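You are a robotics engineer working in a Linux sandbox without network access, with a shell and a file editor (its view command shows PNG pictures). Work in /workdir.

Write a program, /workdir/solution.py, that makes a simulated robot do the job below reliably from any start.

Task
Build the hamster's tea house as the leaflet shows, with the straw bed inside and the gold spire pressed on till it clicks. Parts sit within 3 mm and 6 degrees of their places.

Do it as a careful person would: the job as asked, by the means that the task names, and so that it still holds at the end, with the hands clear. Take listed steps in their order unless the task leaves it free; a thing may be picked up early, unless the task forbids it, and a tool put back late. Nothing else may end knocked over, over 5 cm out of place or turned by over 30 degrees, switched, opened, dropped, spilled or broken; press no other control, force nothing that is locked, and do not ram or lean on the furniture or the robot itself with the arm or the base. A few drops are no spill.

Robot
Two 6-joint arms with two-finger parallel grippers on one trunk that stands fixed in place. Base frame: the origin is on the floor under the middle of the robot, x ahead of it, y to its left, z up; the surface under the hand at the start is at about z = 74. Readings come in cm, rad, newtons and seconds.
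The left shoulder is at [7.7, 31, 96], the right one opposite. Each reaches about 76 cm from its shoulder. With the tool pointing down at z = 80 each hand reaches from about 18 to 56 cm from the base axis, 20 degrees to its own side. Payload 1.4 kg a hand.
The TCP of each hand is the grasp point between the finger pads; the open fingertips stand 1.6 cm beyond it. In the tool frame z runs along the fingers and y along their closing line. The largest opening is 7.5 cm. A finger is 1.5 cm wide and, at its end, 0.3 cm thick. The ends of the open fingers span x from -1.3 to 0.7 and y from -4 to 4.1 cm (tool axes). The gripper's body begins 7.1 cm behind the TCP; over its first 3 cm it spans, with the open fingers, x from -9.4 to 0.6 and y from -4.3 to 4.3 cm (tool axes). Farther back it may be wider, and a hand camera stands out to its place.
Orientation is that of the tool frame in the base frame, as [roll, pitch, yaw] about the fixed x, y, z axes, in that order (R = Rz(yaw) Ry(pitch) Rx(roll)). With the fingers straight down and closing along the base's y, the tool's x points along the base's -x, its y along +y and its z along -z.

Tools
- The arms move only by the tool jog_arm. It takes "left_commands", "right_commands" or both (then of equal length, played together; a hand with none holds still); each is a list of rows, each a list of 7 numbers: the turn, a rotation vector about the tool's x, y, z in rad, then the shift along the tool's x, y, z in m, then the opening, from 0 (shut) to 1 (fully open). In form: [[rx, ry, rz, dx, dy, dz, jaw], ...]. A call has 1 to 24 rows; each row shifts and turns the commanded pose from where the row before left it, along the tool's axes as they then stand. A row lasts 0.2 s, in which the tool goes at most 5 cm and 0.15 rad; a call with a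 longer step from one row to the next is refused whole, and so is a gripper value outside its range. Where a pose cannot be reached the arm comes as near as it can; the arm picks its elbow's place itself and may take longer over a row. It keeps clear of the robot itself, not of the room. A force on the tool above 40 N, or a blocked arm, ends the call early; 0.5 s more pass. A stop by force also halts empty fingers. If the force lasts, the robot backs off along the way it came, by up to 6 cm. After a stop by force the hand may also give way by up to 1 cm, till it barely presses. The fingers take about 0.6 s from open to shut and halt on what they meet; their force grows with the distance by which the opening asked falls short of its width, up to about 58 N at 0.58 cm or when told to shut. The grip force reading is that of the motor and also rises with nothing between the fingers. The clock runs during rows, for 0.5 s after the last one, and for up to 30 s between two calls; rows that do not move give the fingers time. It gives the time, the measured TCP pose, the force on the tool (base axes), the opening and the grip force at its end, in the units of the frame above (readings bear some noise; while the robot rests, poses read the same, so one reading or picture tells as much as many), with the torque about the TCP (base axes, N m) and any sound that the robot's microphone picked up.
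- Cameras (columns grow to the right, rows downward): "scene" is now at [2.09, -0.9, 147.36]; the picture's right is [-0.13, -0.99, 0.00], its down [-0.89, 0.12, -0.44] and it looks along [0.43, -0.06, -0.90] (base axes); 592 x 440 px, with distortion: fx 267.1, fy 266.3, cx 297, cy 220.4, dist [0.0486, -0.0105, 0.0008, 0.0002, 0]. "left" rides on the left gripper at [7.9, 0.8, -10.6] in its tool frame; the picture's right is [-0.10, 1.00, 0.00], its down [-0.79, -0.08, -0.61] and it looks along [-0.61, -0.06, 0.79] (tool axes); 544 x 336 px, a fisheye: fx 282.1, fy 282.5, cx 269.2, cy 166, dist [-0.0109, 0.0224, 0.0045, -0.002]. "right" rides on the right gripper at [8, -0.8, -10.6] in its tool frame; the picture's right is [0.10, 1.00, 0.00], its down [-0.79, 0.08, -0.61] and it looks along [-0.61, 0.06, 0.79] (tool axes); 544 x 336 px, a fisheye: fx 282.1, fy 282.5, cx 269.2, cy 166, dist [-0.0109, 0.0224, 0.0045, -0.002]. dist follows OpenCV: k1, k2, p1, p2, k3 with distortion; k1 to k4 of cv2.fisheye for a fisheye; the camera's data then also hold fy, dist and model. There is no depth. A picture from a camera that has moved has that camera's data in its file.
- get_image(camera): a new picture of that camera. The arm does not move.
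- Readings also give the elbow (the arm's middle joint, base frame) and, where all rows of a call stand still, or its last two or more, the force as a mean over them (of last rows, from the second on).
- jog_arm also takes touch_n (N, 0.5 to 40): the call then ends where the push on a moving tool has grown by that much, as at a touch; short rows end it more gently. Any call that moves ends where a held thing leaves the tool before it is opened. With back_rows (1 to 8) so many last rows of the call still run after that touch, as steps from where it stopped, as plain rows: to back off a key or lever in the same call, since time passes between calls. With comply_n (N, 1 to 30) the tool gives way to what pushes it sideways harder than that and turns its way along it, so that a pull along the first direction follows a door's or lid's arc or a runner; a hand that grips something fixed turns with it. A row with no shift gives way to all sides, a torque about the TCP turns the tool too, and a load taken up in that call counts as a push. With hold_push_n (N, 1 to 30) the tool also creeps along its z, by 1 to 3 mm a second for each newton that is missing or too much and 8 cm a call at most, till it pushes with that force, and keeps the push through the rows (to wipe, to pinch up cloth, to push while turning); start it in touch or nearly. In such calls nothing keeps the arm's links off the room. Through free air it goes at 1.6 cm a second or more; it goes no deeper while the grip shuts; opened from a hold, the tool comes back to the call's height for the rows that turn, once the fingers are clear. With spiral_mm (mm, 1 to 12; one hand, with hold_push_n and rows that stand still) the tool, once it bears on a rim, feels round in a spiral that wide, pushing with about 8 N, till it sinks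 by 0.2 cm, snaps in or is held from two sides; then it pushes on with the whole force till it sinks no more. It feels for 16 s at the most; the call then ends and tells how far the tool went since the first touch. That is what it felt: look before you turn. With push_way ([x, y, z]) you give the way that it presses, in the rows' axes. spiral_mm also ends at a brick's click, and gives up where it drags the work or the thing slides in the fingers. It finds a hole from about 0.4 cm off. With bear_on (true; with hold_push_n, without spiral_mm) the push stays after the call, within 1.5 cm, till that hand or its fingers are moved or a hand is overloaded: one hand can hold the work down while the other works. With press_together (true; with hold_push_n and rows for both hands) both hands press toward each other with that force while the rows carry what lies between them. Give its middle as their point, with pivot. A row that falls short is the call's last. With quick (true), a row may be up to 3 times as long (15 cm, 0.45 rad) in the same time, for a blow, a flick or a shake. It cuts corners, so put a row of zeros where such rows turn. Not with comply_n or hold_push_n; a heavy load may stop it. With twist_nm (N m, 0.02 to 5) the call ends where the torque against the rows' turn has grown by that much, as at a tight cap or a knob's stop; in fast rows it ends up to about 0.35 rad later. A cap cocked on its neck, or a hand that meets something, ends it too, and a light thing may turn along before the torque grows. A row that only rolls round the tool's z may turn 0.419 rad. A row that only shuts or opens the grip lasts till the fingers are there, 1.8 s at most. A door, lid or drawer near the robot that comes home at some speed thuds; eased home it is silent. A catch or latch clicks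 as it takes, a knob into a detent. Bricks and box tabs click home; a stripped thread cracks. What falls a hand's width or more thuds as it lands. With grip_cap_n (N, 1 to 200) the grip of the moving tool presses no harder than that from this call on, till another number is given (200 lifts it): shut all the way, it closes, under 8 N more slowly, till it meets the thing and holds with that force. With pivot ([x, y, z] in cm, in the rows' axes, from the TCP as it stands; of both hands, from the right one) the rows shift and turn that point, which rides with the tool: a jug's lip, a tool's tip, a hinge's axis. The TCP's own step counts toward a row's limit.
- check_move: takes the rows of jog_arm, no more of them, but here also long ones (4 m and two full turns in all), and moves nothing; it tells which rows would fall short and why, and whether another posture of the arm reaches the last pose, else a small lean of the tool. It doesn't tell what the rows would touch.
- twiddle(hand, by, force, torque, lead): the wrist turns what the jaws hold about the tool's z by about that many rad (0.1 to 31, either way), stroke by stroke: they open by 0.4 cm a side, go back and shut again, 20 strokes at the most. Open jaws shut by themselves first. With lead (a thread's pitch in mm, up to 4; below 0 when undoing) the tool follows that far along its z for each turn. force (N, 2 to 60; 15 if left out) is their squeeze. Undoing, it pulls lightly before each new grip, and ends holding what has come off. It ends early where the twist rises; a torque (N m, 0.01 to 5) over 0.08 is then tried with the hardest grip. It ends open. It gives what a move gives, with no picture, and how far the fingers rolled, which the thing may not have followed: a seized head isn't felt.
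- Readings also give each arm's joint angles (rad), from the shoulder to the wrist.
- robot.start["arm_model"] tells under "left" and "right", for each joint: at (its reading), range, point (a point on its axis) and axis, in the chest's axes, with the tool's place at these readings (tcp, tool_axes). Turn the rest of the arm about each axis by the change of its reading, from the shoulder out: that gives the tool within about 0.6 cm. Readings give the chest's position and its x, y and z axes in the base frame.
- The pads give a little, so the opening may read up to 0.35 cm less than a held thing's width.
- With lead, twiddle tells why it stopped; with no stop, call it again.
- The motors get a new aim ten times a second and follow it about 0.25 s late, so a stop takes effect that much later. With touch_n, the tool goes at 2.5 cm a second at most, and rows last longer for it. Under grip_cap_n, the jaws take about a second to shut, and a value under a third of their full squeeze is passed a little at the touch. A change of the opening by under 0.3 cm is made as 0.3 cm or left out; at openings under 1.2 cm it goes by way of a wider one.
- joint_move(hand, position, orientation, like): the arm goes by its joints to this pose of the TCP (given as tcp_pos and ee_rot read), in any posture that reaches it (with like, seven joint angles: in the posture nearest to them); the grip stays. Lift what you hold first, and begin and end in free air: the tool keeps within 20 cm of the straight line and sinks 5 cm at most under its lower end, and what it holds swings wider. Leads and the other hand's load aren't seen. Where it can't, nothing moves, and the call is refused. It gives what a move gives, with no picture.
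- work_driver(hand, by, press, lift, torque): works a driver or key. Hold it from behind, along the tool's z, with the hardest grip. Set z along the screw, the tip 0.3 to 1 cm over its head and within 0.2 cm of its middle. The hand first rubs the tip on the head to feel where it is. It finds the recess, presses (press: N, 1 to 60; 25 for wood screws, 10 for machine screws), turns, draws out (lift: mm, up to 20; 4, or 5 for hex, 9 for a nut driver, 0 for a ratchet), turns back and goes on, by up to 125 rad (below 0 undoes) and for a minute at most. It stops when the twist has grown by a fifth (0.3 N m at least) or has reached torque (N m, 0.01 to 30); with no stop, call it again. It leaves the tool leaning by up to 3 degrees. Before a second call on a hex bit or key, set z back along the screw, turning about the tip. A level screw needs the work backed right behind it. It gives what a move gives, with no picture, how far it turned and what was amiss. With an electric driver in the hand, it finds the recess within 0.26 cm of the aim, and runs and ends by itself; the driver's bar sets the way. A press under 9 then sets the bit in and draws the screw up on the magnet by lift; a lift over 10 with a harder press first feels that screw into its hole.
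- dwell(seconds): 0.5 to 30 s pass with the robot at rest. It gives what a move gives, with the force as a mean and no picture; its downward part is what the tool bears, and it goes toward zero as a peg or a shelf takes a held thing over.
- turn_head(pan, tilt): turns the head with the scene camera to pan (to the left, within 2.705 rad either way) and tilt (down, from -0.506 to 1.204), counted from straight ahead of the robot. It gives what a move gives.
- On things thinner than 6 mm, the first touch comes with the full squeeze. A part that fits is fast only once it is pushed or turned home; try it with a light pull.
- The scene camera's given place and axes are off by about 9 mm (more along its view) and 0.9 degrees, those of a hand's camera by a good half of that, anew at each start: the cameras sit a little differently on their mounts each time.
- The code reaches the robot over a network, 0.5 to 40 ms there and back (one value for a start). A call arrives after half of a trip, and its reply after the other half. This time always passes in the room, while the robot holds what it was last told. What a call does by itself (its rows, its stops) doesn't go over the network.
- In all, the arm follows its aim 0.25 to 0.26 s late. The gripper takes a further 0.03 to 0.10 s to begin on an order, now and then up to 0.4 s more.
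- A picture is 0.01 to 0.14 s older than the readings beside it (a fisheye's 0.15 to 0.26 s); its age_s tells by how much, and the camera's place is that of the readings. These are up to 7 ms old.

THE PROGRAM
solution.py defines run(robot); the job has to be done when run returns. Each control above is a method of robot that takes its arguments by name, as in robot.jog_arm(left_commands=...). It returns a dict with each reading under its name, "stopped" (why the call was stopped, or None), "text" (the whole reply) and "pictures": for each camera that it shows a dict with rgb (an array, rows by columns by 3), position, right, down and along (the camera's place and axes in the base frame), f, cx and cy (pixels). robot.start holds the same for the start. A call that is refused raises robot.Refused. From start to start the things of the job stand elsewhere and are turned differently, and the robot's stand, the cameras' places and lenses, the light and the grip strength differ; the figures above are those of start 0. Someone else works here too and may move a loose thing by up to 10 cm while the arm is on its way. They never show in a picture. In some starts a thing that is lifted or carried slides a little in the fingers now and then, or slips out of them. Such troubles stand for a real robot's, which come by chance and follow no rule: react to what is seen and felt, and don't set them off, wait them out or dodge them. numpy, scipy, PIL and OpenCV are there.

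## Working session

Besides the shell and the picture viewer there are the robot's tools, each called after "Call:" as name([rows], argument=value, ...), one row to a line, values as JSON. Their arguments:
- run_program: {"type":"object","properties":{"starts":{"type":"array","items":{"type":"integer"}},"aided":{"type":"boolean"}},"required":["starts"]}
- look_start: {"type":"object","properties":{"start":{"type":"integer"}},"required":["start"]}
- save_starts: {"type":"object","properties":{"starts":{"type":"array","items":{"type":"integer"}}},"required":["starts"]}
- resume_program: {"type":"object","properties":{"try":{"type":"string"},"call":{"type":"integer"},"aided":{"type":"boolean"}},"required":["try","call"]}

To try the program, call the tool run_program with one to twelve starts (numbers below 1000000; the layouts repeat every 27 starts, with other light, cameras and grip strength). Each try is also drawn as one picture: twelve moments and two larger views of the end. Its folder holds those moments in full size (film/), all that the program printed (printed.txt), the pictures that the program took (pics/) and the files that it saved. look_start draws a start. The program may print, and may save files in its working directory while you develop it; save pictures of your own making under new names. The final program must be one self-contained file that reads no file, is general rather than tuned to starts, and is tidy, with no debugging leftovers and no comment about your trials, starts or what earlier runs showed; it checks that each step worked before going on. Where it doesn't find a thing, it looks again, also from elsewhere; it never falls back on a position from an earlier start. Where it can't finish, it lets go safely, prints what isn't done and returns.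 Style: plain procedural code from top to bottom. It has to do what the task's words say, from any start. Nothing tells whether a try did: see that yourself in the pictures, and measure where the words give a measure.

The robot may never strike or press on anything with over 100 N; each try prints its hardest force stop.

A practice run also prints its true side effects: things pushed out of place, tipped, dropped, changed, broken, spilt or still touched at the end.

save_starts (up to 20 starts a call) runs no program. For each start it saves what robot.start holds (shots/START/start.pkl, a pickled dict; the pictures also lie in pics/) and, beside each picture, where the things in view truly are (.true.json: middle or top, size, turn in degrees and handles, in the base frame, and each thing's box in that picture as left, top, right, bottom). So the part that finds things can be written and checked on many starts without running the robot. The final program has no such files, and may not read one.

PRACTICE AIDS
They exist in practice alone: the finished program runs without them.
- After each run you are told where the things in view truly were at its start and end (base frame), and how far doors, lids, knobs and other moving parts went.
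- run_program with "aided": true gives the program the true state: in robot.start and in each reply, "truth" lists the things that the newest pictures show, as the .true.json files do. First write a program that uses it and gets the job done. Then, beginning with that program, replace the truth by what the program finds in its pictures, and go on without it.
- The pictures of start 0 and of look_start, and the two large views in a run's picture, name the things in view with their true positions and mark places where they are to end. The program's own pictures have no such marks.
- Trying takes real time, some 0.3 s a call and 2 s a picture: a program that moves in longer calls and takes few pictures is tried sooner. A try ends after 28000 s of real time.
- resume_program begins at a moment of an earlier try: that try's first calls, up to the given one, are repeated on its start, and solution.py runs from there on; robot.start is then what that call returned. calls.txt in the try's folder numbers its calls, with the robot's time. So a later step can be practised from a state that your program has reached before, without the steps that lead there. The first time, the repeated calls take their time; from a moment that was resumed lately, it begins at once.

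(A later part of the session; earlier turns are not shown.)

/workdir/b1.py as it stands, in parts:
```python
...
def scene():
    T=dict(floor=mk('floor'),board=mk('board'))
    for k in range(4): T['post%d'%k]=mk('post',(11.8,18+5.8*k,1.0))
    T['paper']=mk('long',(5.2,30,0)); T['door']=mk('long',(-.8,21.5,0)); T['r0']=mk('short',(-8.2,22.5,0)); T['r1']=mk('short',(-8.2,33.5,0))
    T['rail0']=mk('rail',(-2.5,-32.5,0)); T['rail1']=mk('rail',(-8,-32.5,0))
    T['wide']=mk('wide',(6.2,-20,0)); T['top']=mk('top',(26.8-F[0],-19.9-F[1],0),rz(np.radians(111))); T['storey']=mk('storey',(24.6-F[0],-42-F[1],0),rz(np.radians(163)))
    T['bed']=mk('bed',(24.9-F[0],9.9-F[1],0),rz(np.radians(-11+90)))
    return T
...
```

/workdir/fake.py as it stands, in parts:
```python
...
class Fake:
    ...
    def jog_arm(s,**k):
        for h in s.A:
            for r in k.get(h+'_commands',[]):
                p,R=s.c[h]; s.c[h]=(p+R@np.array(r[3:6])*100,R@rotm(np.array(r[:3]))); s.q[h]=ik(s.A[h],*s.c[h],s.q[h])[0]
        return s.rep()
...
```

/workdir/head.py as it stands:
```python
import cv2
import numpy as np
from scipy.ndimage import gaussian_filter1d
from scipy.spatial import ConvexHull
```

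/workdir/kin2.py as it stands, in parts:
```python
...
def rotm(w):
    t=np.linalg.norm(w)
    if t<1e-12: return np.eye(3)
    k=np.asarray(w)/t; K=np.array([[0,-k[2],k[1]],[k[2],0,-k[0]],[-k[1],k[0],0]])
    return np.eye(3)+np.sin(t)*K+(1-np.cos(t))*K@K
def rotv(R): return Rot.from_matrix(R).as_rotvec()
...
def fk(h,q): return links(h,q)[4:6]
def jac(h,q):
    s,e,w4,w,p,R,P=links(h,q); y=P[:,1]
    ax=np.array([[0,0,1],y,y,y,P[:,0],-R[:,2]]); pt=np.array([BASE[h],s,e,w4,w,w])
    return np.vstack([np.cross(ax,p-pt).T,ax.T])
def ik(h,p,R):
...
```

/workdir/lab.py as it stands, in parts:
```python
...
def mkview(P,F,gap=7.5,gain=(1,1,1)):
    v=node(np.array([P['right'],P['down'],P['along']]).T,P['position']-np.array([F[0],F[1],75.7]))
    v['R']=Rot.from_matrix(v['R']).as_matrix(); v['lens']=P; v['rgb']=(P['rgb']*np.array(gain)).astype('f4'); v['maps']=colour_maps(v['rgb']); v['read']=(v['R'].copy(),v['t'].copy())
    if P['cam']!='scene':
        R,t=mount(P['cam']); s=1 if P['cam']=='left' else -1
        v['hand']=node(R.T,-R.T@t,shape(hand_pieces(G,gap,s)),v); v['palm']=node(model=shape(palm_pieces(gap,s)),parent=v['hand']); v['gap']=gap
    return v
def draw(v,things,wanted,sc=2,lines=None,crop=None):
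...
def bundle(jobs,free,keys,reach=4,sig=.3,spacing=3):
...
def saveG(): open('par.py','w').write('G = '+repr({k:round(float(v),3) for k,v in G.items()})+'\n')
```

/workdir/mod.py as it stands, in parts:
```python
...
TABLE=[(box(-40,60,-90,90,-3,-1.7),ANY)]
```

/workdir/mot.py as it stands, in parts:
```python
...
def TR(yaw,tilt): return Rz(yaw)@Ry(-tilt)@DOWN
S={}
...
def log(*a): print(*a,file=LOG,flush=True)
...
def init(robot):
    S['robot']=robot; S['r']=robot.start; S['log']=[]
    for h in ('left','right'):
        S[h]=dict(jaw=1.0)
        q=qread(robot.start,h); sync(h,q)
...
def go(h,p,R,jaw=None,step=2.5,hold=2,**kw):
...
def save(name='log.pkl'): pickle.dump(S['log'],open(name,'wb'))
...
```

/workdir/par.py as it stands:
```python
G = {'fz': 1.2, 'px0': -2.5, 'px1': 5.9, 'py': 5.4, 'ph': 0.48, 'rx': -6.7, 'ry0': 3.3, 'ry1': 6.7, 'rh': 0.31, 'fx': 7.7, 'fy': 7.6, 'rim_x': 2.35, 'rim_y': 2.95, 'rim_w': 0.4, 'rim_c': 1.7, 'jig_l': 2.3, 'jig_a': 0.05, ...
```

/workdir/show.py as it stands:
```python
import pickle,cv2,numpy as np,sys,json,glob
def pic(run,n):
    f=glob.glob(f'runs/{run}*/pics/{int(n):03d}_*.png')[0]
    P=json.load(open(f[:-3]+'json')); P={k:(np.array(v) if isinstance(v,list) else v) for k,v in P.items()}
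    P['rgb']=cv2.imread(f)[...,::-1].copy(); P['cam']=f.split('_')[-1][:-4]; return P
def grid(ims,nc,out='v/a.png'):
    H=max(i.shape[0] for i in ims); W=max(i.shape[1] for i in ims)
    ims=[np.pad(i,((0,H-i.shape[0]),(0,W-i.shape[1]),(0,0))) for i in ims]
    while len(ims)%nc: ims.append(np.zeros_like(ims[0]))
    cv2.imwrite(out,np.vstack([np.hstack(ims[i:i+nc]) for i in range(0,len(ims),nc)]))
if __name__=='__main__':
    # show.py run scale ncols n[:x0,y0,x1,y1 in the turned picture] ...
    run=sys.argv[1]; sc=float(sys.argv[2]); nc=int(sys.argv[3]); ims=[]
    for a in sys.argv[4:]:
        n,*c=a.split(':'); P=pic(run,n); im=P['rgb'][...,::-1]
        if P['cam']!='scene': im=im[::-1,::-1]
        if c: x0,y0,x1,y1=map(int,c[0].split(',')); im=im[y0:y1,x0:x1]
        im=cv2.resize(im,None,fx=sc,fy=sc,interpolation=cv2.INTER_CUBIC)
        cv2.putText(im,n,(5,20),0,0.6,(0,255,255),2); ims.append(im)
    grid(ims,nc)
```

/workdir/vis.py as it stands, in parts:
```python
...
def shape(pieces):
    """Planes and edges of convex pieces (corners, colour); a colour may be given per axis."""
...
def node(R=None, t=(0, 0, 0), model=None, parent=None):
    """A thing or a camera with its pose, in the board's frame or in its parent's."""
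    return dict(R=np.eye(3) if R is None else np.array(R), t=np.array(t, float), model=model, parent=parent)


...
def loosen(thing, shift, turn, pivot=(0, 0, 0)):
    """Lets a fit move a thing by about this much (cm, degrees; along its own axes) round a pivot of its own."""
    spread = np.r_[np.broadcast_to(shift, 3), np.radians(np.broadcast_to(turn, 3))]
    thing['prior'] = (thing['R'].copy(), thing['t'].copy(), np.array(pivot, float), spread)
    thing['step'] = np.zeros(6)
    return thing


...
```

View /workdir/v/a.png

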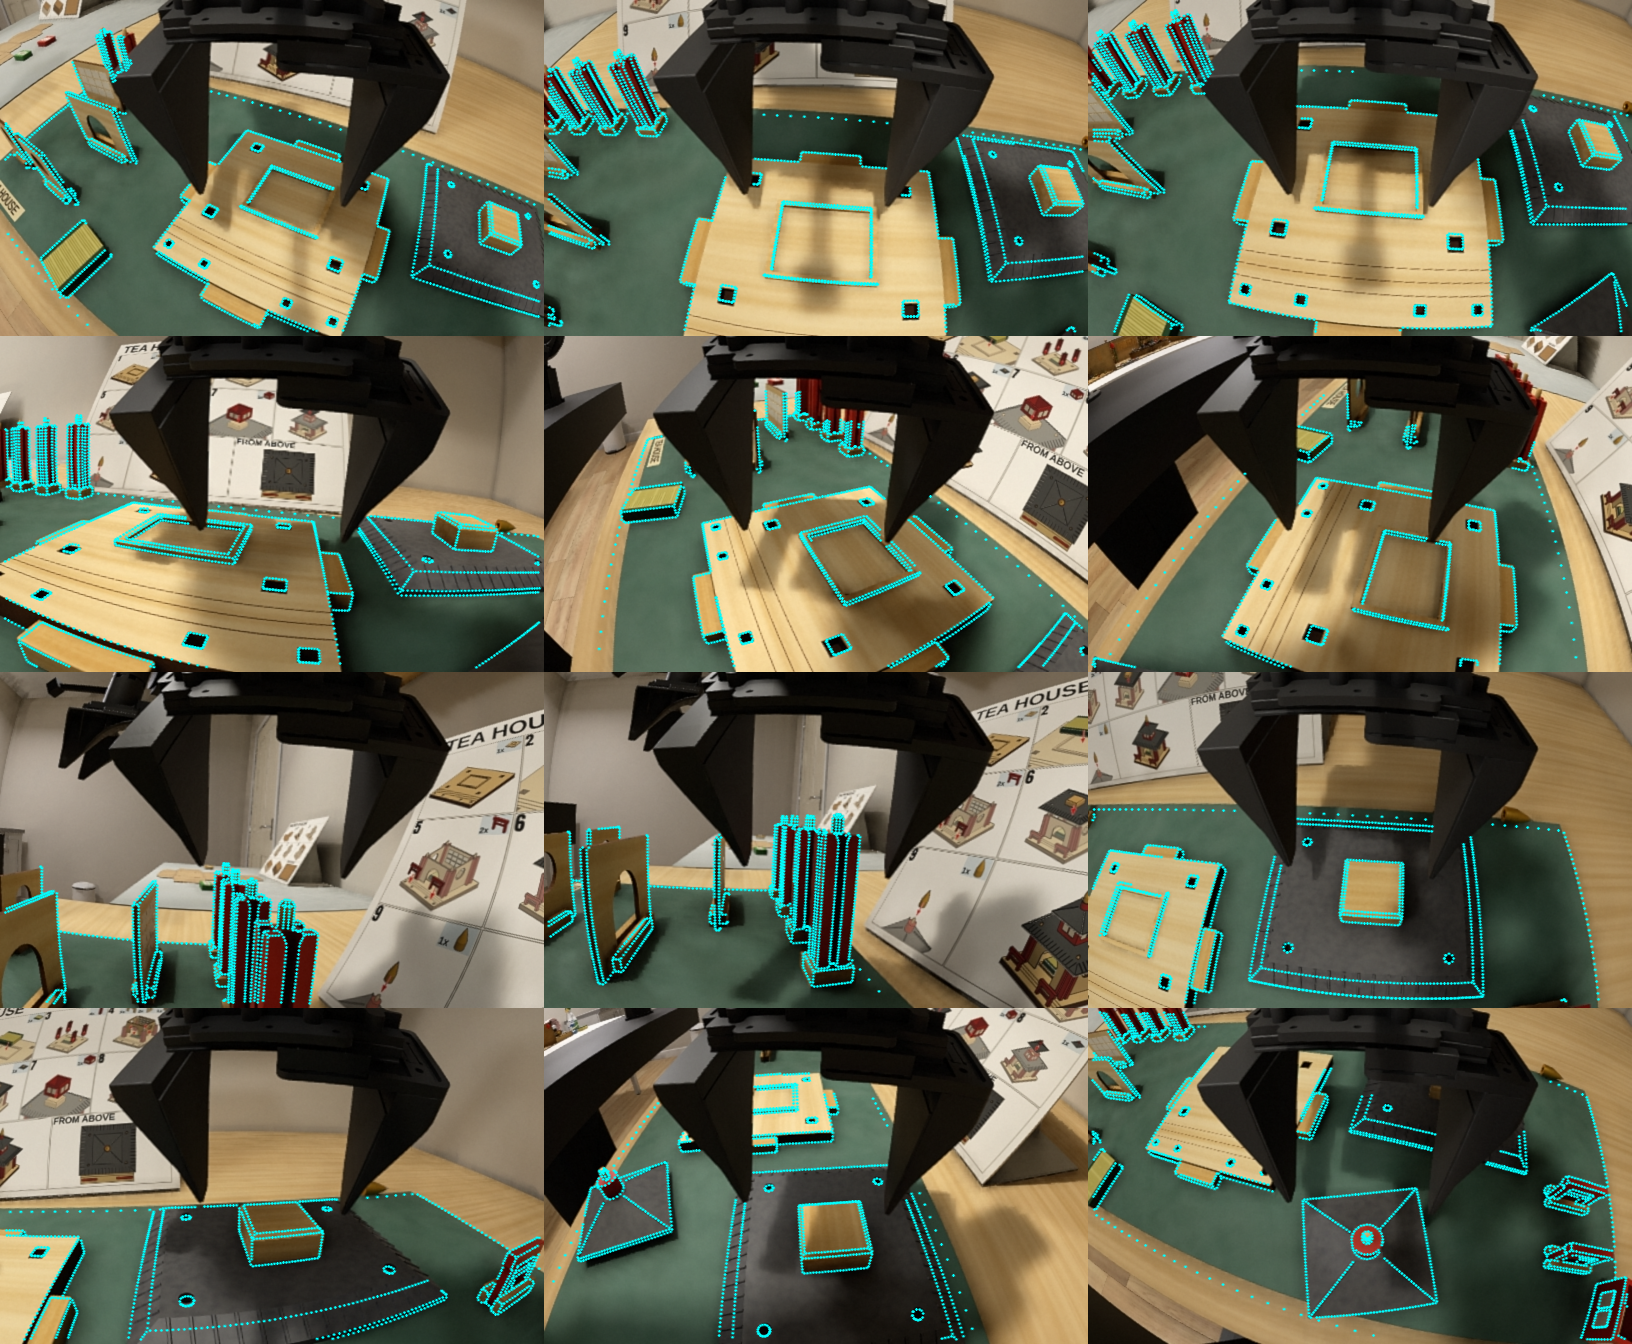

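```bash
cd /workdir && cat > b2.py <<'EOF'
from lab import *
import pickle,sys
F=(37.3,-4)
exec(open('b1.py').read().split("def scene")[1].split("T=scene()")[0].join(['def scene','']))
if G['mx0']<-15.5: G['mx0']=-14.3
T=scene(); table=node(model=shape(TABLE)); table['make']=lambda g:TABLE
V=pickle.load(open('V.pkl','rb')); jobs=[]; free=[]; views={}
for n,(R,t,hR,ht) in V.items():
    if n==132: continue
    P=pic('007',n); v=mkview(P,F); v['R'],v['t'],v['hand']['R'],v['hand']['t']=R,t,hR,ht
    v['hand']['make']=v['palm']['make']=lambda g:TABLE
    loosen(v,.5,1.5,(0,0,13)); free.append(v); views[n]=v
    jobs.append((v,list(T.values())+[table,v['hand'],v['palm']],[T[k] for k in T if not(k=='door' and n>122)]))
for k,th in T.items():
    if k in('floor','board'): continue
    loosen(th,(.1,.1,.003),(.3,.3,1) if k[:4] in('post','door','pape','r0','r1','rail') else (.01,.01,1)); free.append(th)
fixed='fz post_x post_y post_d wl ws wh rl rt rz wx wy boss_z so sz te tp_z bx by bz pw fx fy mz peg peg_z gr g1 g2 gr2 gl gr3 tb sock_h'.split()
keys=[k for k in G if not(k[0]=='f' and k[1].isdigit()) and k not in fixed]
hm={id(v):(v['hand']['model'],v['palm']['model']) for v in views.values()}
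for it,reach in enumerate((10,8,6,5,4,3,3)):
    sd,L=bundle(jobs,free,keys,reach,.2,4)
    for v in views.values(): v['hand']['model'],v['palm']['model']=hm[id(v)]
print('; '.join('%s %.2f(%.2f)'%(k,G[k],sd[k]) for k in keys)); saveG()
for k,th in T.items():
    if 'step' in th: print(k,th['t'],np.degrees(th['step'][3:]*th['prior'][3][3:]).round(1))
pickle.dump({n:(v['R'],v['t'],v['hand']['R'],v['hand']['t']) for n,v in views.items()},open('V.pkl','wb'))
pickle.dump({k:(th['R'],th['t']) for k,th in T.items()},open('T.pkl','wb'))
J={n:j for n,j in zip(views,jobs)}
grid([draw(*J[n],3.5,crop=c) for n,c in ((71,(210,160,360,330)),(76,(170,150,330,320)),(76,(330,130,480,270)),(65,(190,180,340,336)),(36,(200,180,350,336)),(50,(120,180,280,336)),(40,(200,160,350,330)),(118,(280,160,440,310)),(127,(10,130,170,290)))],3)
EOF
time python3 b2.py
```

```text
met 0.807 rms 0.301
met 0.83 rms 0.278
met 0.831 rms 0.276
met 0.83 rms 0.274
met 0.828 rms 0.273
met 0.826 rms 0.273
met 0.826 rms 0.273
px0 -2.69(0.01); px1 5.69(0.01); py 5.39(0.00); ph 0.51(0.00); rx -6.69(0.00); ry0 3.29(0.01); ry1 6.69(0.01); rh 0.32(0.00); rim_x 2.30(0.01); rim_y 2.91(0.01); rim_w 0.39(0.01); rim_c 1.49(0.01); jig_l 2.38(0.01); jig_a 0.07(0.01); jig_w 1.16(0.01); jig_z 0.99(0.01); mx0 -14.95(0.01); mx1 14.89(0.01); my0 -38.93(0.01); my1 38.96(0.02); sock 1.31(0.01); sock_z 0.95(0.01); groove 0.23(0.00); core 0.63(0.02); body 7.18(0.01); pin 0.30(0.00); pin_z 1.00(0.01); fun 0.14(0.01); fun_z 0.29(0.05); wt 0.18(0.00); sl_l 4.20(0.02); sl_s 2.51(0.03); sl_a 0.24(0.02); sl_w 0.49(0.02); sl_z 1.06(0.02); rtop 0.76(0.02); rleg 0.30(0.01); rlegy 1.70(0.01); rs_l 2.30(0.01); rs_a 0.35(0.01); rs_w 0.50(0.01); rs_z 1.08(0.02); wz 0.40(0.01); wz1 1.20(0.01); wx1 5.75(0.03); wy1 6.98(0.03); boss 2.00(0.00); boss_c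 0.19(0.01); hole 0.36(0.01); si 2.04(0.01); tb_z 0.86(0.02); te_z 1.11(0.01); ta 1.06(0.04); ta_z 2.82(0.02); kr 0.90(0.01); k_z 4.21(0.02); tp 0.31(0.01); rmid0 1.69(0.03); rmid1 2.11(0.02); rmt 0.18(0.02); rsh 1.00(0.20); win_a 0.14(0.01); win_b 1.57(0.01); win0 0.87(0.01); win1 2.72(0.01); hole_x 4.20(0.01); hole_y 5.39(0.01)
post0 [11.801 17.998  1.   ] [0.  0.  0.1]
post1 [11.809 23.803  1.   ] [ 0.   0.  -0.2]
post2 [11.812 29.615  1.001] [ 0.  -0.   0.1]
post3 [11.826 35.42   1.   ] [-0.  -0.  -0.2]
paper [ 5.195 30.007  0.   ] [0.  0.  0.1]
door [-0.8   21.498  0.   ] [ 0.1 -0.   0.1]
r0 [-8.202 22.488  0.   ] [ 0. -0.  0.]
r1 [-8.219 33.489  0.   ] [0.  0.  0.1]
rail0 [ -2.504 -32.477  -0.001] [ 0.1 -0.2  0.3]
rail1 [ -8.007 -32.487  -0.001] [-0.1  0.   0. ]
wide [  6.189 -19.984   0.001] [0. 0. 0.]
top [-10.496 -15.892   0.   ] [-0.   0.  -0.2]
storey [-12.697 -37.995   0.   ] [-0. -0.  0.]
bed [-12.387  13.896   0.   ] [-0.   0.   0.1]
real	0m24.388s
user	0m25.754s
sys	0m1.249s
```

View /workdir/v/a.png

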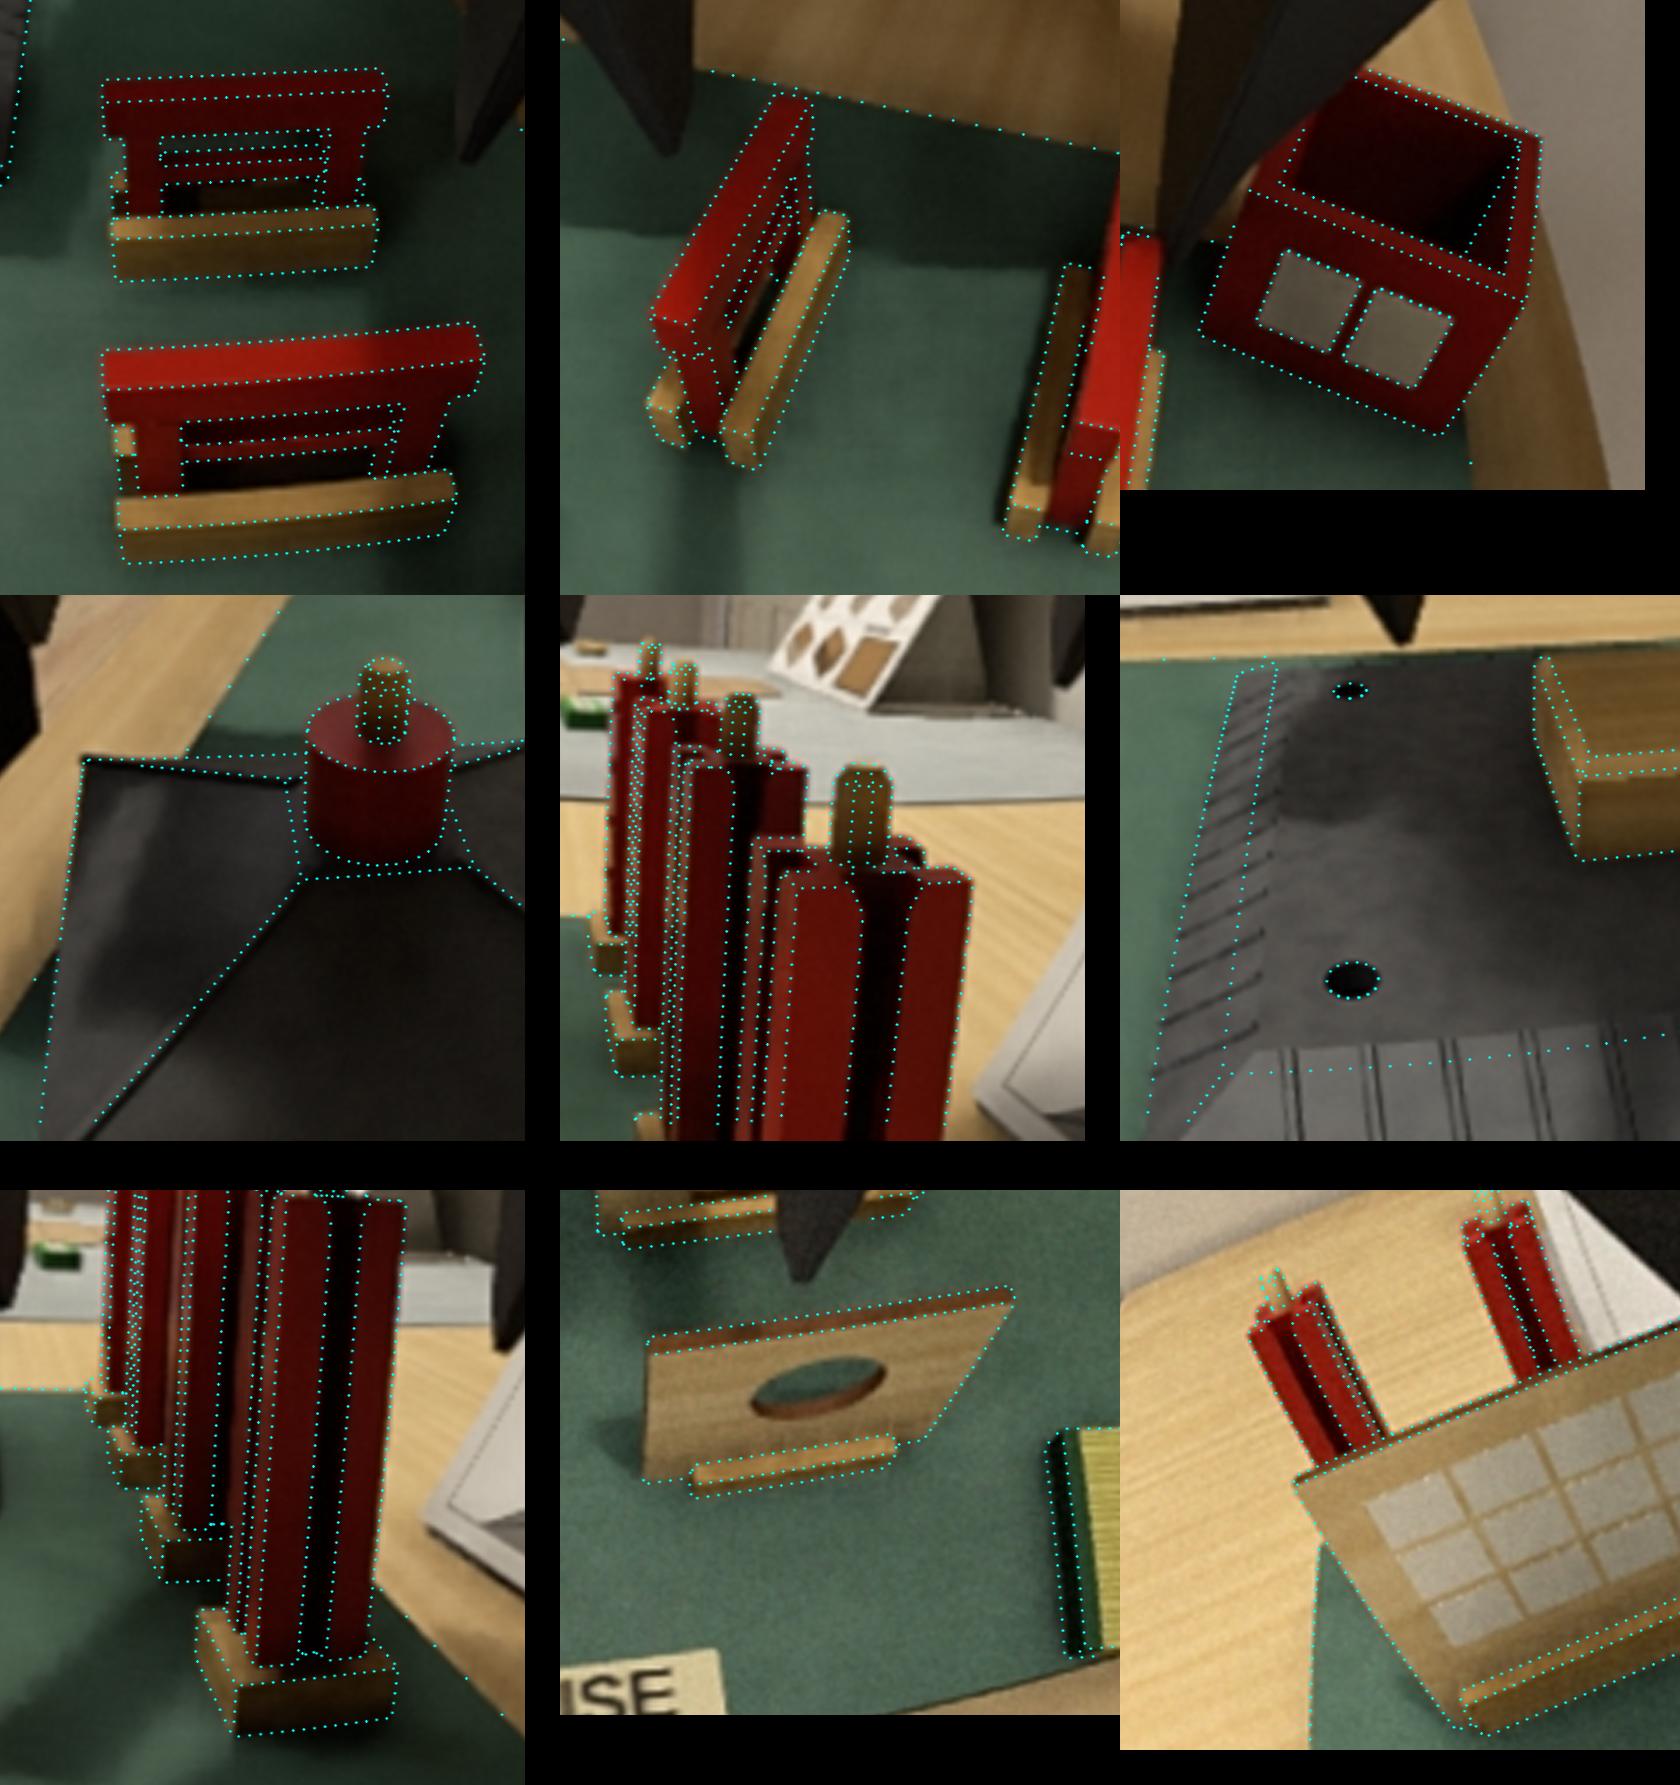

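```bash
cd /workdir
cat > e4.py <<'EOF'
def both(c,n=1,**kw):
    rows={}
    for h in c:
        p0,R0=S[h]['cmd']; p,R=fk(h,c[h]); w=rotv(R0.T@R); d=p-p0; rr=[]
        for k in range(n):
            rr.append([*map(float,w/n),*map(float,R0.T@d/n/100),1.0]); R0=R0@rotm(w/n)
        rows[h+'_commands']=rr; S[h]['cmd']=(p,R)
    r=S['robot'].jog_arm(**rows,**kw); S['r']=r
    S['log'].append((dict(c),{k:v for k,v in r.items() if k!='pictures'}))
    return r
def run(robot):
    init(robot)
    T={'left':([45,8,92],TR(-20,25)),'right':([38,-30,88],TR(0,5))}
    q0={}
    for h in T:
        go(h,*T[h]); q0[h]=ik(h,*T[h])[0]
    both(q0)
    for k in range(3): both(q0)
    x=0
    for step,n in ((2,22),(-2,42),(1,20),(2,8),(1,20)):
        for k in range(n):
            x+=step*1e-3*(1 if not(step==1 and n==20 and x<-0.03) else 1.6)
            both({h:q0[h]+x for h in T})
    for k in range(3):
        r=robot.dwell(seconds=3); S['log'].append(({h:q0[h]+x for h in T},{k:v for k,v in r.items() if k!='pictures'}))
    print(r['text'])
    save()
EOF
cat kin2.py mot.py e4.py > solution.py
```

```text
(no output)
```

Call:
run_program(starts=[0])

```text
start 0: the program ran to its end; ended at 103 s after 123 calls; force stops 0; side effects: none; picture: runs/008_start0/film.png
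truly, at the start (base frame, cm): straw bed block middle [24.9, 9.9, 76.3], turned -11.0 degrees; grooved corner post middle [49.1, 14.0, 80.3], turned -90.0 degrees; grooved corner post middle [49.1, 19.8, 80.3], turned -90.0 degrees; grooved corner post middle [49.1, 25.6, 80.3], turned -90.0 degrees; grooved corner post middle [49.1, 31.4, 80.3], turned -90.0 degrees; paper-paned wall middle [42.5, 26.0, 79.2], turned -90.0 degrees; round-window wall middle [29.1, 18.5, 79.2], turned -90.0 degrees; round-window wall middle [29.1, 29.5, 79.2], turned -90.0 degrees; doorway wall middle [36.5, 17.5, 79.2], turned -90.0 degrees; wide lower roof middle [43.5, -24.0, 77.1], turned -90.0 degrees; red upper storey middle [24.6, -42.0, 77.5], turned 163.0 degrees; pointed top roof middle [26.8, -19.9, 78.2], turned 111.0 degrees; veranda railing middle [34.8, -36.5, 77.5], turned -90.0 degrees; veranda railing middle [29.3, -36.5, 77.5], turned -90.0 degrees; gold roof spire middle [51.9, -37.3, 76.4], turned -98.0 degrees; tea house floor middle [37.3, -4.0, 76.4], turned -90.0 degrees
truly, at the end (base frame, cm): straw bed block middle [24.9, 9.9, 76.3], turned -11.0 degrees; grooved corner post middle [49.1, 14.0, 80.3], turned -90.0 degrees; grooved corner post middle [49.1, 19.8, 80.3], turned -90.0 degrees; grooved corner post middle [49.1, 25.6, 80.3], turned -90.0 degrees; grooved corner post middle [49.1, 31.4, 80.3], turned -90.0 degrees; paper-paned wall middle [42.5, 26.0, 79.2], turned -90.0 degrees; round-window wall middle [29.1, 18.5, 79.2], turned -90.0 degrees; round-window wall middle [29.1, 29.5, 79.2], turned -90.0 degrees; doorway wall middle [36.5, 17.5, 79.2], turned -90.0 degrees; wide lower roof middle [43.5, -24.0, 77.1], turned -90.0 degrees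; red upper storey middle [24.6, -42.0, 77.5], turned 163.0 degrees; pointed top roof middle [26.8, -19.9, 78.2], turned 111.0 degrees; veranda railing middle [34.8, -36.5, 77.5], turned -90.0 degrees; veranda railing middle [29.3, -36.5, 77.5], turned -90.0 degrees; gold roof spire middle [51.9, -37.3, 76.4], turned -98.0 degrees; tea house floor middle [37.3, -4.0, 76.4], turned -90.0 degrees
t: 103.1
left_tcp_pos: [44.87, 9.07, 91.72]
left_ee_rot: [3.136, 0.416, 2.817]
left_contact_force: [-0.4, -0.9, 2.1]
left_mean force: [-0.19, -0.17, 1.82]
left_wrist_torque: [-0.06, 0.0, -0.09]
left_finger_gap: 7.5
left_grip_force: 0.1
left_joint angles: [0.508, 0.459, 0.0, 1.518, 0.756, 1.649, 0.168]
left_elbow: [18.0, 23.29, 119.7]
right_tcp_pos: [37.44, -29.51, 87.82]
right_ee_rot: [3.133, 0.066, -3.121]
right_contact_force: [-0.7, -1.1, 0.9]
right_mean force: [-0.78, -0.69, 1.33]
right_wrist_torque: [-0.02, -0.08, -0.03]
right_finger_gap: 7.5
right_grip_force: 0.0
right_joint angles: [0.01, 0.333, 0.0, 1.838, 0.904, 1.56, -0.009]
right_elbow: [16.61, -29.89, 121.01]
chest position: [0.01, -0.03, 95.99]
chest axes: [[1.0, 0.0, 0.0], [0.0, 1.0, 0.0], [0.0, 0.0, 1.0]]
head pan, tilt: [-0.133, 1.117]
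```

```bash
cd /workdir && python3 -c "import matplotlib; print(matplotlib.__version__)"; cat > an4.py <<'EOF'
import pickle,sys,cv2
exec(open('kin2.py').read())
np.set_printoptions(precision=1,suppress=True,linewidth=200)
L=pickle.load(open(sys.argv[1]+'/log.pkl','rb'))
print(L[0][1].keys())
def pose(r,h): return np.array(r[h+'_tcp_pos'],float), Rot.from_euler('xyz',r[h+'_ee_rot']).as_matrix()
img=np.full((1200,1500,3),255,np.uint8)
for a,h in enumerate(('left','right')):
    C=np.array([c[h] for c,r in L]); Q=np.array([ik(h,*pose(r,h))[0] for c,r in L]); A=np.array([np.delete(r[h+'_joint angles'],2) for c,r in L])
    T=np.array([jac(h,q).T@np.r_[np.array(r[h+'_contact_force'])/100,r[h+'_wrist_torque']] for q,(c,r) in zip(Q,L)])
    print(h,'A-Q first',(A[0]-Q[0]).round(3).tolist(),'A+Q',(A[0]+Q[0]).round(3).tolist())
    for j in range(6):
        x0,y0=(j%3)*500,(a*2+j//3)*300
        cv2.rectangle(img,(x0,y0),(x0+499,y0+299),(0,0,0))
        for g in range(-40,41,10): cv2.line(img,(x0,y0+150-3*g),(x0+499,y0+150-3*g),(220,220,220))
        for k in range(len(L)):
            cv2.circle(img,(x0+10+4*k,int(y0+150-3e3*(C[k,j]-C[0,j]))),1,(0,0,255),-1); cv2.circle(img,(x0+10+4*k,int(y0+150-3e3*(Q[k,j]-C[0,j]))),2,(255,0,0),-1)
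        e=C[:,j]-Q[:,j]; k=np.polyfit(e,T[:,j],1); print(h,j,'kp %.1f off %.3f res %.3f'%(k[0],k[1],np.std(T[:,j]-np.polyval(k,e))),'lag %.1f %.1f'%(e.min()*1e3,e.max()*1e3), 'noise %.2f'%(np.std(np.diff(Q[26:38,j]))*1e3/1.41))
        cv2.putText(img,'%s J%d'%(h,j+1),(x0+5,y0+20),0,.6,(0,0,0))
cv2.imwrite('v/a.png',img)
EOF
python3 an4.py runs/008_start0
```

```text
dict_keys(['stopped', 'text', 't', 'left_tcp_pos', 'left_ee_rot', 'left_contact_force', 'left_wrist_torque', 'left_finger_gap', 'left_grip_force', 'left_joint angles', 'left_elbow', 'right_tcp_pos', 'right_ee_rot', 'right_contact_force', 'right_wrist_torque', 'right_finger_gap', 'right_grip_force', 'right_joint angles', 'right_elbow', "left joints allow a turn about the tool's z of", "right joints allow a turn about the tool's z of", 'chest position', 'chest axes', 'head pan, tilt'])
left A-Q first [1.054, 0.0, -0.002, 0.002, 1.57, -0.001] A+Q [-0.0, 0.946, 3.004, 1.468, 1.722, 0.333]
left 0 kp -43.6 off -0.012 res 0.240 lag -10.3 9.9 noise 0.67
left 1 kp -35.5 off -0.098 res 0.432 lag -33.8 25.8 noise 0.79
left 2 kp -48.5 off -0.126 res 0.618 lag -24.2 17.6 noise 1.12
left 3 kp -30.1 off -0.072 res 0.400 lag -18.3 13.7 noise 1.01
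left 4 kp -9.9 off 0.015 res 0.095 lag -17.1 20.6 noise 0.46
left 5 kp -1.3 off -0.004 res 0.035 lag -15.8 17.9 noise 0.72
right A-Q first [0.001, 0.001, -0.001, 0.001, 1.563, -0.007] A+Q [-0.001, 0.677, 3.663, 1.787, 1.571, 0.001]
right 0 kp -28.9 off 0.033 res 0.170 lag -9.0 13.8 noise 0.66
right 1 kp -30.7 off -0.035 res 0.242 lag -29.7 21.9 noise 0.63
right 2 kp -39.6 off 0.047 res 0.374 lag -19.4 18.3 noise 0.63
right 3 kp -5.2 off 0.000 res 0.254 lag -18.3 21.2 noise 0.86
right 4 kp -13.3 off -0.017 res 0.089 lag -17.5 13.1 noise 0.55
right 5 kp -1.3 off 0.001 res 0.037 lag -15.5 15.1 noise 0.54Traceback (most recent call last):
  File "<string>", line 1, in <module>
    import matplotlib; print(matplotlib.__version__)
    ^^^^^^^^^^^^^^^^^
ModuleNotFoundError: No module named 'matplotlib'
```

View /workdir/v/a.png

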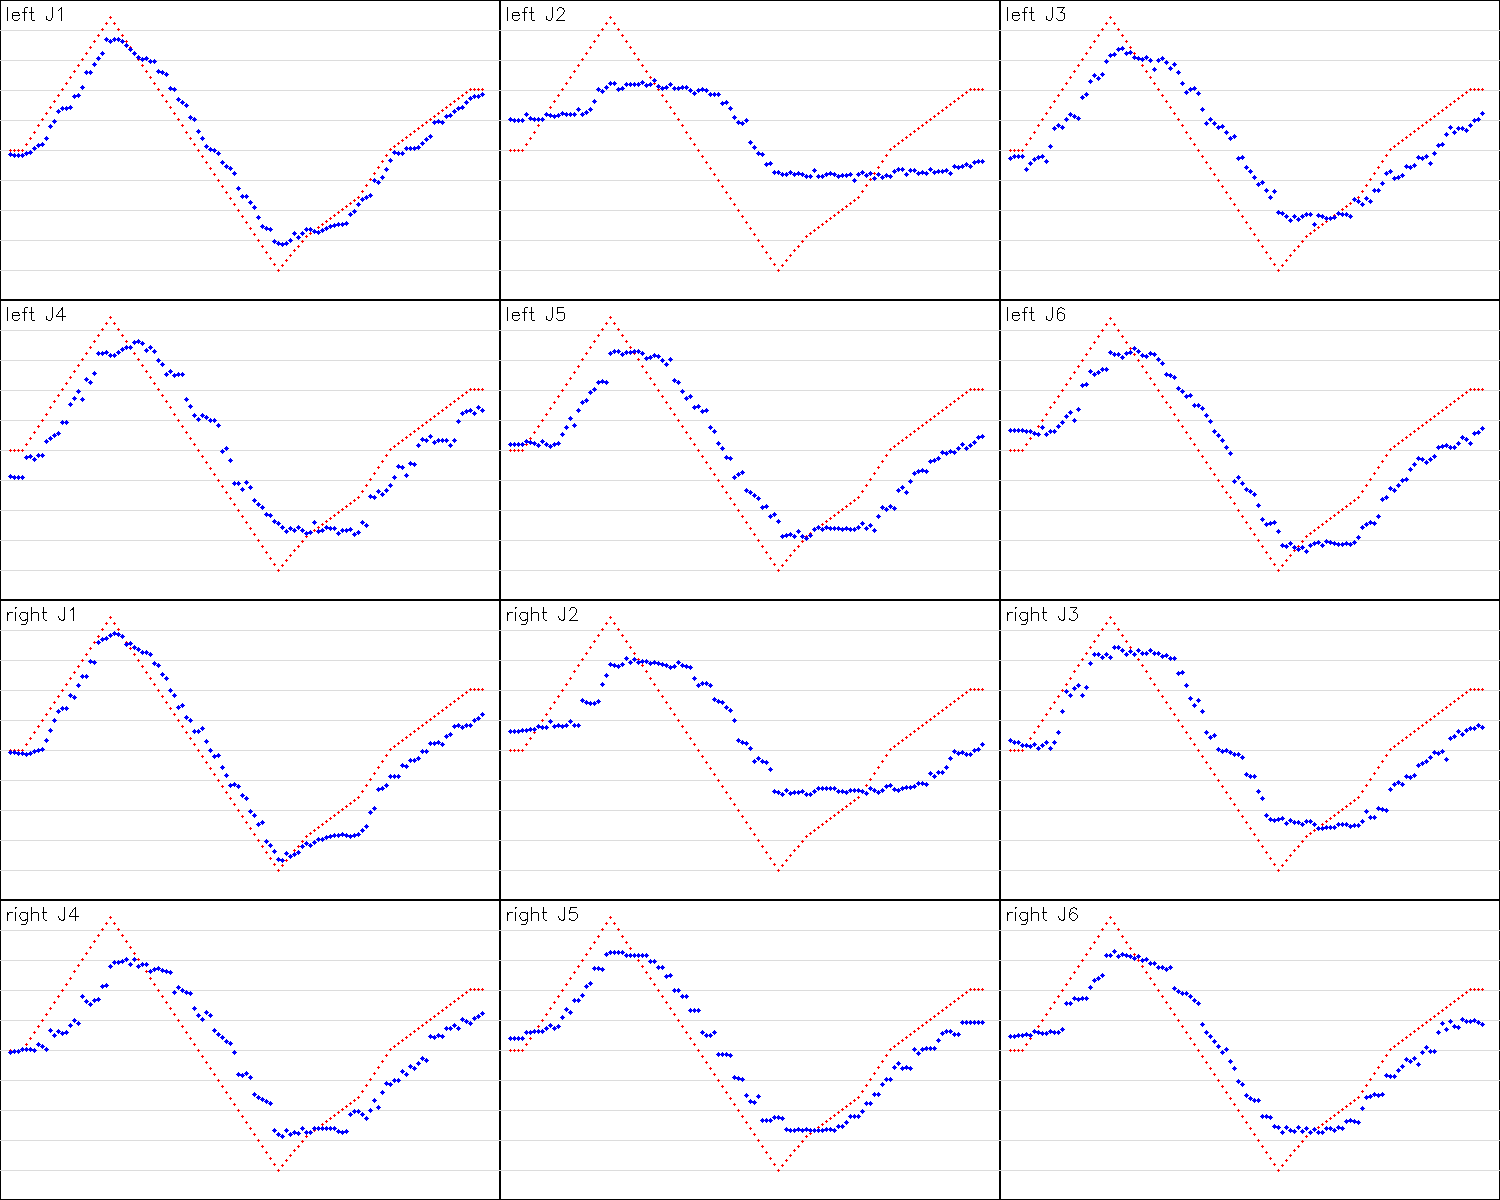

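```bash
cd /workdir && cat > an5.py <<'EOF'
exec(open('an4.py').read().split('img=')[0])
h='left'
C=np.array([c[h] for c,r in L]); Q=np.array([ik(h,*pose(r,h))[0] for c,r in L]); A=np.array([np.delete(r[h+'_joint angles'],2) for c,r in L])*[-1,1,1,1,1,1]
T=np.array([jac(h,q).T@np.r_[np.array(r[h+'_contact_force'])*.01,r[h+'_wrist_torque']] for q,(c,r) in zip(Q,L)])
T=np.array([(jac(h,q)*np.array([.01,.01,.01,1,1,1])[:,None]).T@np.r_[np.array(r[h+'_contact_force']),r[h+'_wrist_torque']] for q,(c,r) in zip(Q,L)])
A=A-(A-Q).mean(0)
for k in list(range(0,12))+list(range(36,66)):
    print(k,'%5.1f'%((C[k,0]-C[0,0])*1e3),'A',((A[k]-C[0])*1e3).round(0),'Q-A',((Q[k]-A[k])*1e3).round(1),'T',(T[k]*100).round(0), 'dp',((pose(L[k][1],h)[0]-fk(h,A[k])[0])*10).round(1))
EOF
python3 an5.py runs/008_start0
```

```text
dict_keys(['stopped', 'text', 't', 'left_tcp_pos', 'left_ee_rot', 'left_contact_force', 'left_wrist_torque', 'left_finger_gap', 'left_grip_force', 'left_joint angles', 'left_elbow', 'right_tcp_pos', 'right_ee_rot', 'right_contact_force', 'right_wrist_torque', 'right_finger_gap', 'right_grip_force', 'right_joint angles', 'right_elbow', "left joints allow a turn about the tool's z of", "right joints allow a turn about the tool's z of", 'chest position', 'chest axes', 'head pan, tilt'])
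0   0.0 A [-2. 10. -5. -8.  1.  6.] Q-A [-0.1  0.   2.3 -1.4  0.6  0.5] T [-14.  20. -33. -43.  -7.   4.] dp [-0.2  0.2 -0.6]
1   0.0 A [-2. 10. -5. -8.  1.  6.] Q-A [-0.2 -0.3  2.8 -1.6  0.7  0.6] T [ -8.  19.  -1. -13.  -4.   1.] dp [-0.3  0.2 -0.6]
2   0.0 A [-2. 10. -5. -8.  1.  6.] Q-A [-0.2 -0.3  2.8 -1.6  0.7  0.6] T [-58.  13. -10. -16. -23.   8.] dp [-0.3  0.2 -0.6]
3   0.0 A [-2. 10. -5. -8.  1.  6.] Q-A [-0.2 -0.3  2.8 -1.6  0.7  0.6] T [  5.  18. -14. -27.  -0.   3.] dp [-0.3  0.2 -0.6]
4   2.0 A [ 0. 10. -3. -6.  1.  6.] Q-A [-1.7  1.6 -3.4  3.   1.8  0.5] T [-1. 47. 61. 29. -2. -2.] dp [-0.1 -0.5  0.2]
5   4.0 A [ 0. 10. -3. -3.  1.  6.] Q-A [-1.3  0.4 -1.4  0.2  1.4  0.2] T [ -7. -19. -65. -51.  -4.   5.] dp [ 0.1 -0.5  0.3]
6   6.0 A [ 0. 10. -3. -3.  3.  6.] Q-A [ 0.1  0.  -0.1 -0.8 -0.7 -0.2] T [   4.  -66. -140.  -97.    3.   -0.] dp [ 0.1 -0.2  0.1]
7   8.0 A [ 1. 10. -3. -3.  1.  6.] Q-A [-0.1 -0.1  0.4  0.7  0.6 -0.8] T [-48. -44. -46. -24. -16.   2.] dp [-0.2  0.2 -0.1]
8  10.0 A [ 1. 10. -3. -3.  3.  6.] Q-A [ 0.4 -0.2  0.9  0.5 -0.2  1.5] T [-54. -63. -95. -57. -24.   3.] dp [-0.3  0.2 -0.2]
9  12.0 A [ 3. 10. -3.  1.  3.  6.] Q-A [ 0.3  1.5 -0.7  1.4 -1.2 -0.8] T [ -32.  -85. -107.  -60.  -13.    3.] dp [-0.2  0.1 -0.5]
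10  14.0 A [ 7. 10.  2.  2.  3.  6.] Q-A [ 0.5  1.4 -0.6  1.3 -1.9  0.4] T [ -6. -54. -70. -40.  -3.  -8.] dp [-0.2  0.  -0.5]
11  16.0 A [ 8. 12.  7.  4.  3.  8.] Q-A [ 1.  -1.1  0.2  0.3 -1.1 -1.6] T [ -58.  -78. -141.  -92.  -25.    6.] dp [0.1 0.3 0.4]
36  22.0 A [29. 20. 30. 30. 32. 32.] Q-A [ 0.   3.  -3.   2.2 -0.6  0.1] T [71. -2. -1.  4. 28. -3.] dp [ 0.1 -0.2 -0.5]
37  20.0 A [26. 20. 30. 28. 31. 30.] Q-A [-0.3  0.8 -0.   1.4  0.2  0.4] T [16. 46. 61. 36.  8.  1.] dp [-0.4  0.1 -0.4]
38  18.0 A [26. 20. 28. 28. 31. 28.] Q-A [-0.8  0.2  2.5 -0.  -1.1  0.9] T [43. 58. 85. 49. 21. -4.] dp [-0.9 -0.1 -0.8]
39  16.0 A [24. 20. 28. 25. 31. 27.] Q-A [ 0.8  0.5  1.2 -0.5 -2.6 -1.8] T [33. 62. 76. 40. 13.  2.] dp [-0.3  0.1 -0.6]
40  14.0 A [21. 20. 28. 25. 31. 25.] Q-A [-0.8  1.6 -0.7  0.8 -0.7 -0.1] T [ 15.  91. 119.  63.  10.  -1.] dp [-0.3 -0.4 -0.5]
41  12.0 A [21. 20. 28. 25. 22. 23.] Q-A [-1.3  0.4  0.6 -0.7  1.2  1.3] T [ 65. 146. 190.  98.  23.  -3.] dp [-0.2 -0.4 -0.3]
42  10.0 A [17. 20. 26. 25. 24. 22.] Q-A [-0.6  0.4 -0.2 -0.2 -1.7 -1.3] T [ 41.  87. 155.  99.  18.  -0.] dp [-0.2 -0.5 -0.1]
43   8.0 A [15. 20. 21. 25. 20. 20.] Q-A [ 0.3  0.5  1.2 -0.3 -0.4 -0.4] T [ 73. 141. 178.  91.  31.  -4.] dp [-0.2  0.2 -0.5]
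44   6.0 A [14. 20. 19. 14. 18. 18.] Q-A [ 0.2  0.4  0.1  2.2 -0.8 -0.2] T [ 26.   7. -36. -35.  13.   3.] dp [-0.5  0.3 -0.3]
45   4.0 A [10. 20. 19. 14. 17. 18.] Q-A [ 0.5 -0.3  1.2 -0.1  0.8  0.4] T [53. 91. 84. 30. 24. -3.] dp [-0.1  0.5 -0.2]
46   2.0 A [10. 20. 19. 11. 13. 15.] Q-A [-0.2 -1.4  1.5 -0.   1.2  0.1] T [18. 62. 38.  4. 12.  2.] dp [-0.2  0.3  0.2]
47   0.0 A [ 7. 19. 19. 11. 13. 15.] Q-A [-1.3  0.6 -0.  -1.5  1.6  0.1] T [63. 74. 45.  7. 27. -1.] dp [ 0.1 -0.4 -0.2]
48  -2.0 A [ 3. 19. 16.  9. 13. 15.] Q-A [ 0.5  1.  -2.2  1.9 -0.2 -1. ] T [  8. 146. 149.  61.   3.   4.] dp [0.2 0.2 0.2]
49  -4.0 A [ 1. 19.  9. 11. 13. 11.] Q-A [-0.4  0.5 -0.1 -0.8  0.1  0.7] T [71. 89. 98. 44. 30. -2.] dp [ 0.1 -0.3 -0.1]
50  -6.0 A [ 0. 19.  9.  9.  6.  9.] Q-A [-0.4 -0.8  1.1  0.3  1.4  0.7] T [  2. 137. 126.  47.   1.   2.] dp [-0.3  0.2  0. ]
51  -8.0 A [ 0. 19.  9.  9.  6.  6.] Q-A [-0.6 -0.9 -0.1  0.3  0.1  0.2] T [ 78. 104.  97.  38.  30.  -4.] dp [-0.1 -0.2  0.4]
52 -10.0 A [-2. 19.  7.  9.  3.  6.] Q-A [ 0.3 -0.8  0.6 -1.2 -0.9 -0.9] T [ 38. 140. 147.  64.  18.   1.] dp [ 0.2 -0.   0.2]
53 -12.0 A [-6. 17.  5.  1.  1.  4.] Q-A [ 1.3 -1.7  3.  -2.1 -0.4 -0.6] T [32. 84. 40. -3. 16. -1.] dp [ 0.   0.6 -0.1]
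54 -14.0 A [-6. 17.  5.  1. -1.  1.] Q-A [-0.1 -1.5  1.  -0.9 -1.4 -0. ] T [  6. 110.  72.   9.   3.   8.] dp [-0.1 -0.2  0.4]
55 -16.0 A [-7. 13.  5. -5. -3. -1.] Q-A [ 0.4  0.5 -0.9  0.9  0.3  0. ] T [ 34.  97.  29. -21.  15.   2.] dp [0.1 0.2 0. ]
56 -18.0 A [ -7.  10.   4. -12.  -8. -10.] Q-A [-1.2  0.4  0.5  0.4 -1.3 -0.2] T [ 14. 108.  72.  11.   8.   4.] dp [-0.6 -0.5 -0.4]
57 -20.0 A [-13.  10.  -3. -12. -10. -10.] Q-A [-0.2 -1.1  0.2  0.2  1.8  0.9] T [ 42. 110.  75.  14.  21.  -2.] dp [0.  0.2 0.4]
58 -22.0 A [-16.  10.  -5. -12.  -8. -12.] Q-A [-0.1 -1.5  2.6 -1.6  0.3  0.9] T [  1. 105.  81.  23.   3.   7.] dp [-0.2  0.1 -0. ]
59 -24.0 A [-16.  10.  -5. -12. -13. -13.] Q-A [-0.  -0.5 -0.6  0.7 -0.7  0.1] T [ 62. 119.  99.  29.  27.  -2.] dp [-0.  -0.1  0.4]
60 -26.0 A [-18.   3.  -9. -12. -15. -13.] Q-A [-0.1 -0.6  2.  -1.1  0.8 -0.6] T [ 25. 107.  75.  18.   8.   5.] dp [-0.2  0.2 -0.3]
61 -28.0 A [-20.   1. -10. -17. -15. -15.] Q-A [ 0.3 -0.3  0.9 -0.4 -0.2  0.5] T [ -2.  16. -35. -38.   4.   7.] dp [-0.1  0.1 -0.1]
62 -30.0 A [-23.  -2. -10. -20. -15. -19.] Q-A [ 0.1  0.7 -1.2  1.5 -1.1  0.7] T [ 41. 113.  75.  14.  17.  -0.] dp [-0.1 -0.1 -0. ]
63 -32.0 A [-25.  -2. -10. -20. -20. -24.] Q-A [-0.8  0.1 -0.9  0.3  0.8  1.1] T [ 56. 134. 103.  28.  23.   1.] dp [-0.  -0.4  0.2]
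64 -34.0 A [-27.  -6. -14. -22. -20. -24.] Q-A [ 0.5  0.7  0.7  0.1  1.3 -0.6] T [ 65. 125.  79.  14.  28.  -4.] dp [ 0.   0.5 -0.6]
65 -36.0 A [-27.  -6. -14. -24. -24. -26.] Q-A [-0.1  1.1 -1.6  1.5  1.8  1.7] T [ 29. 163. 121.  28.  12.   5.] dp [ 0.1  0.1 -0.1]
```

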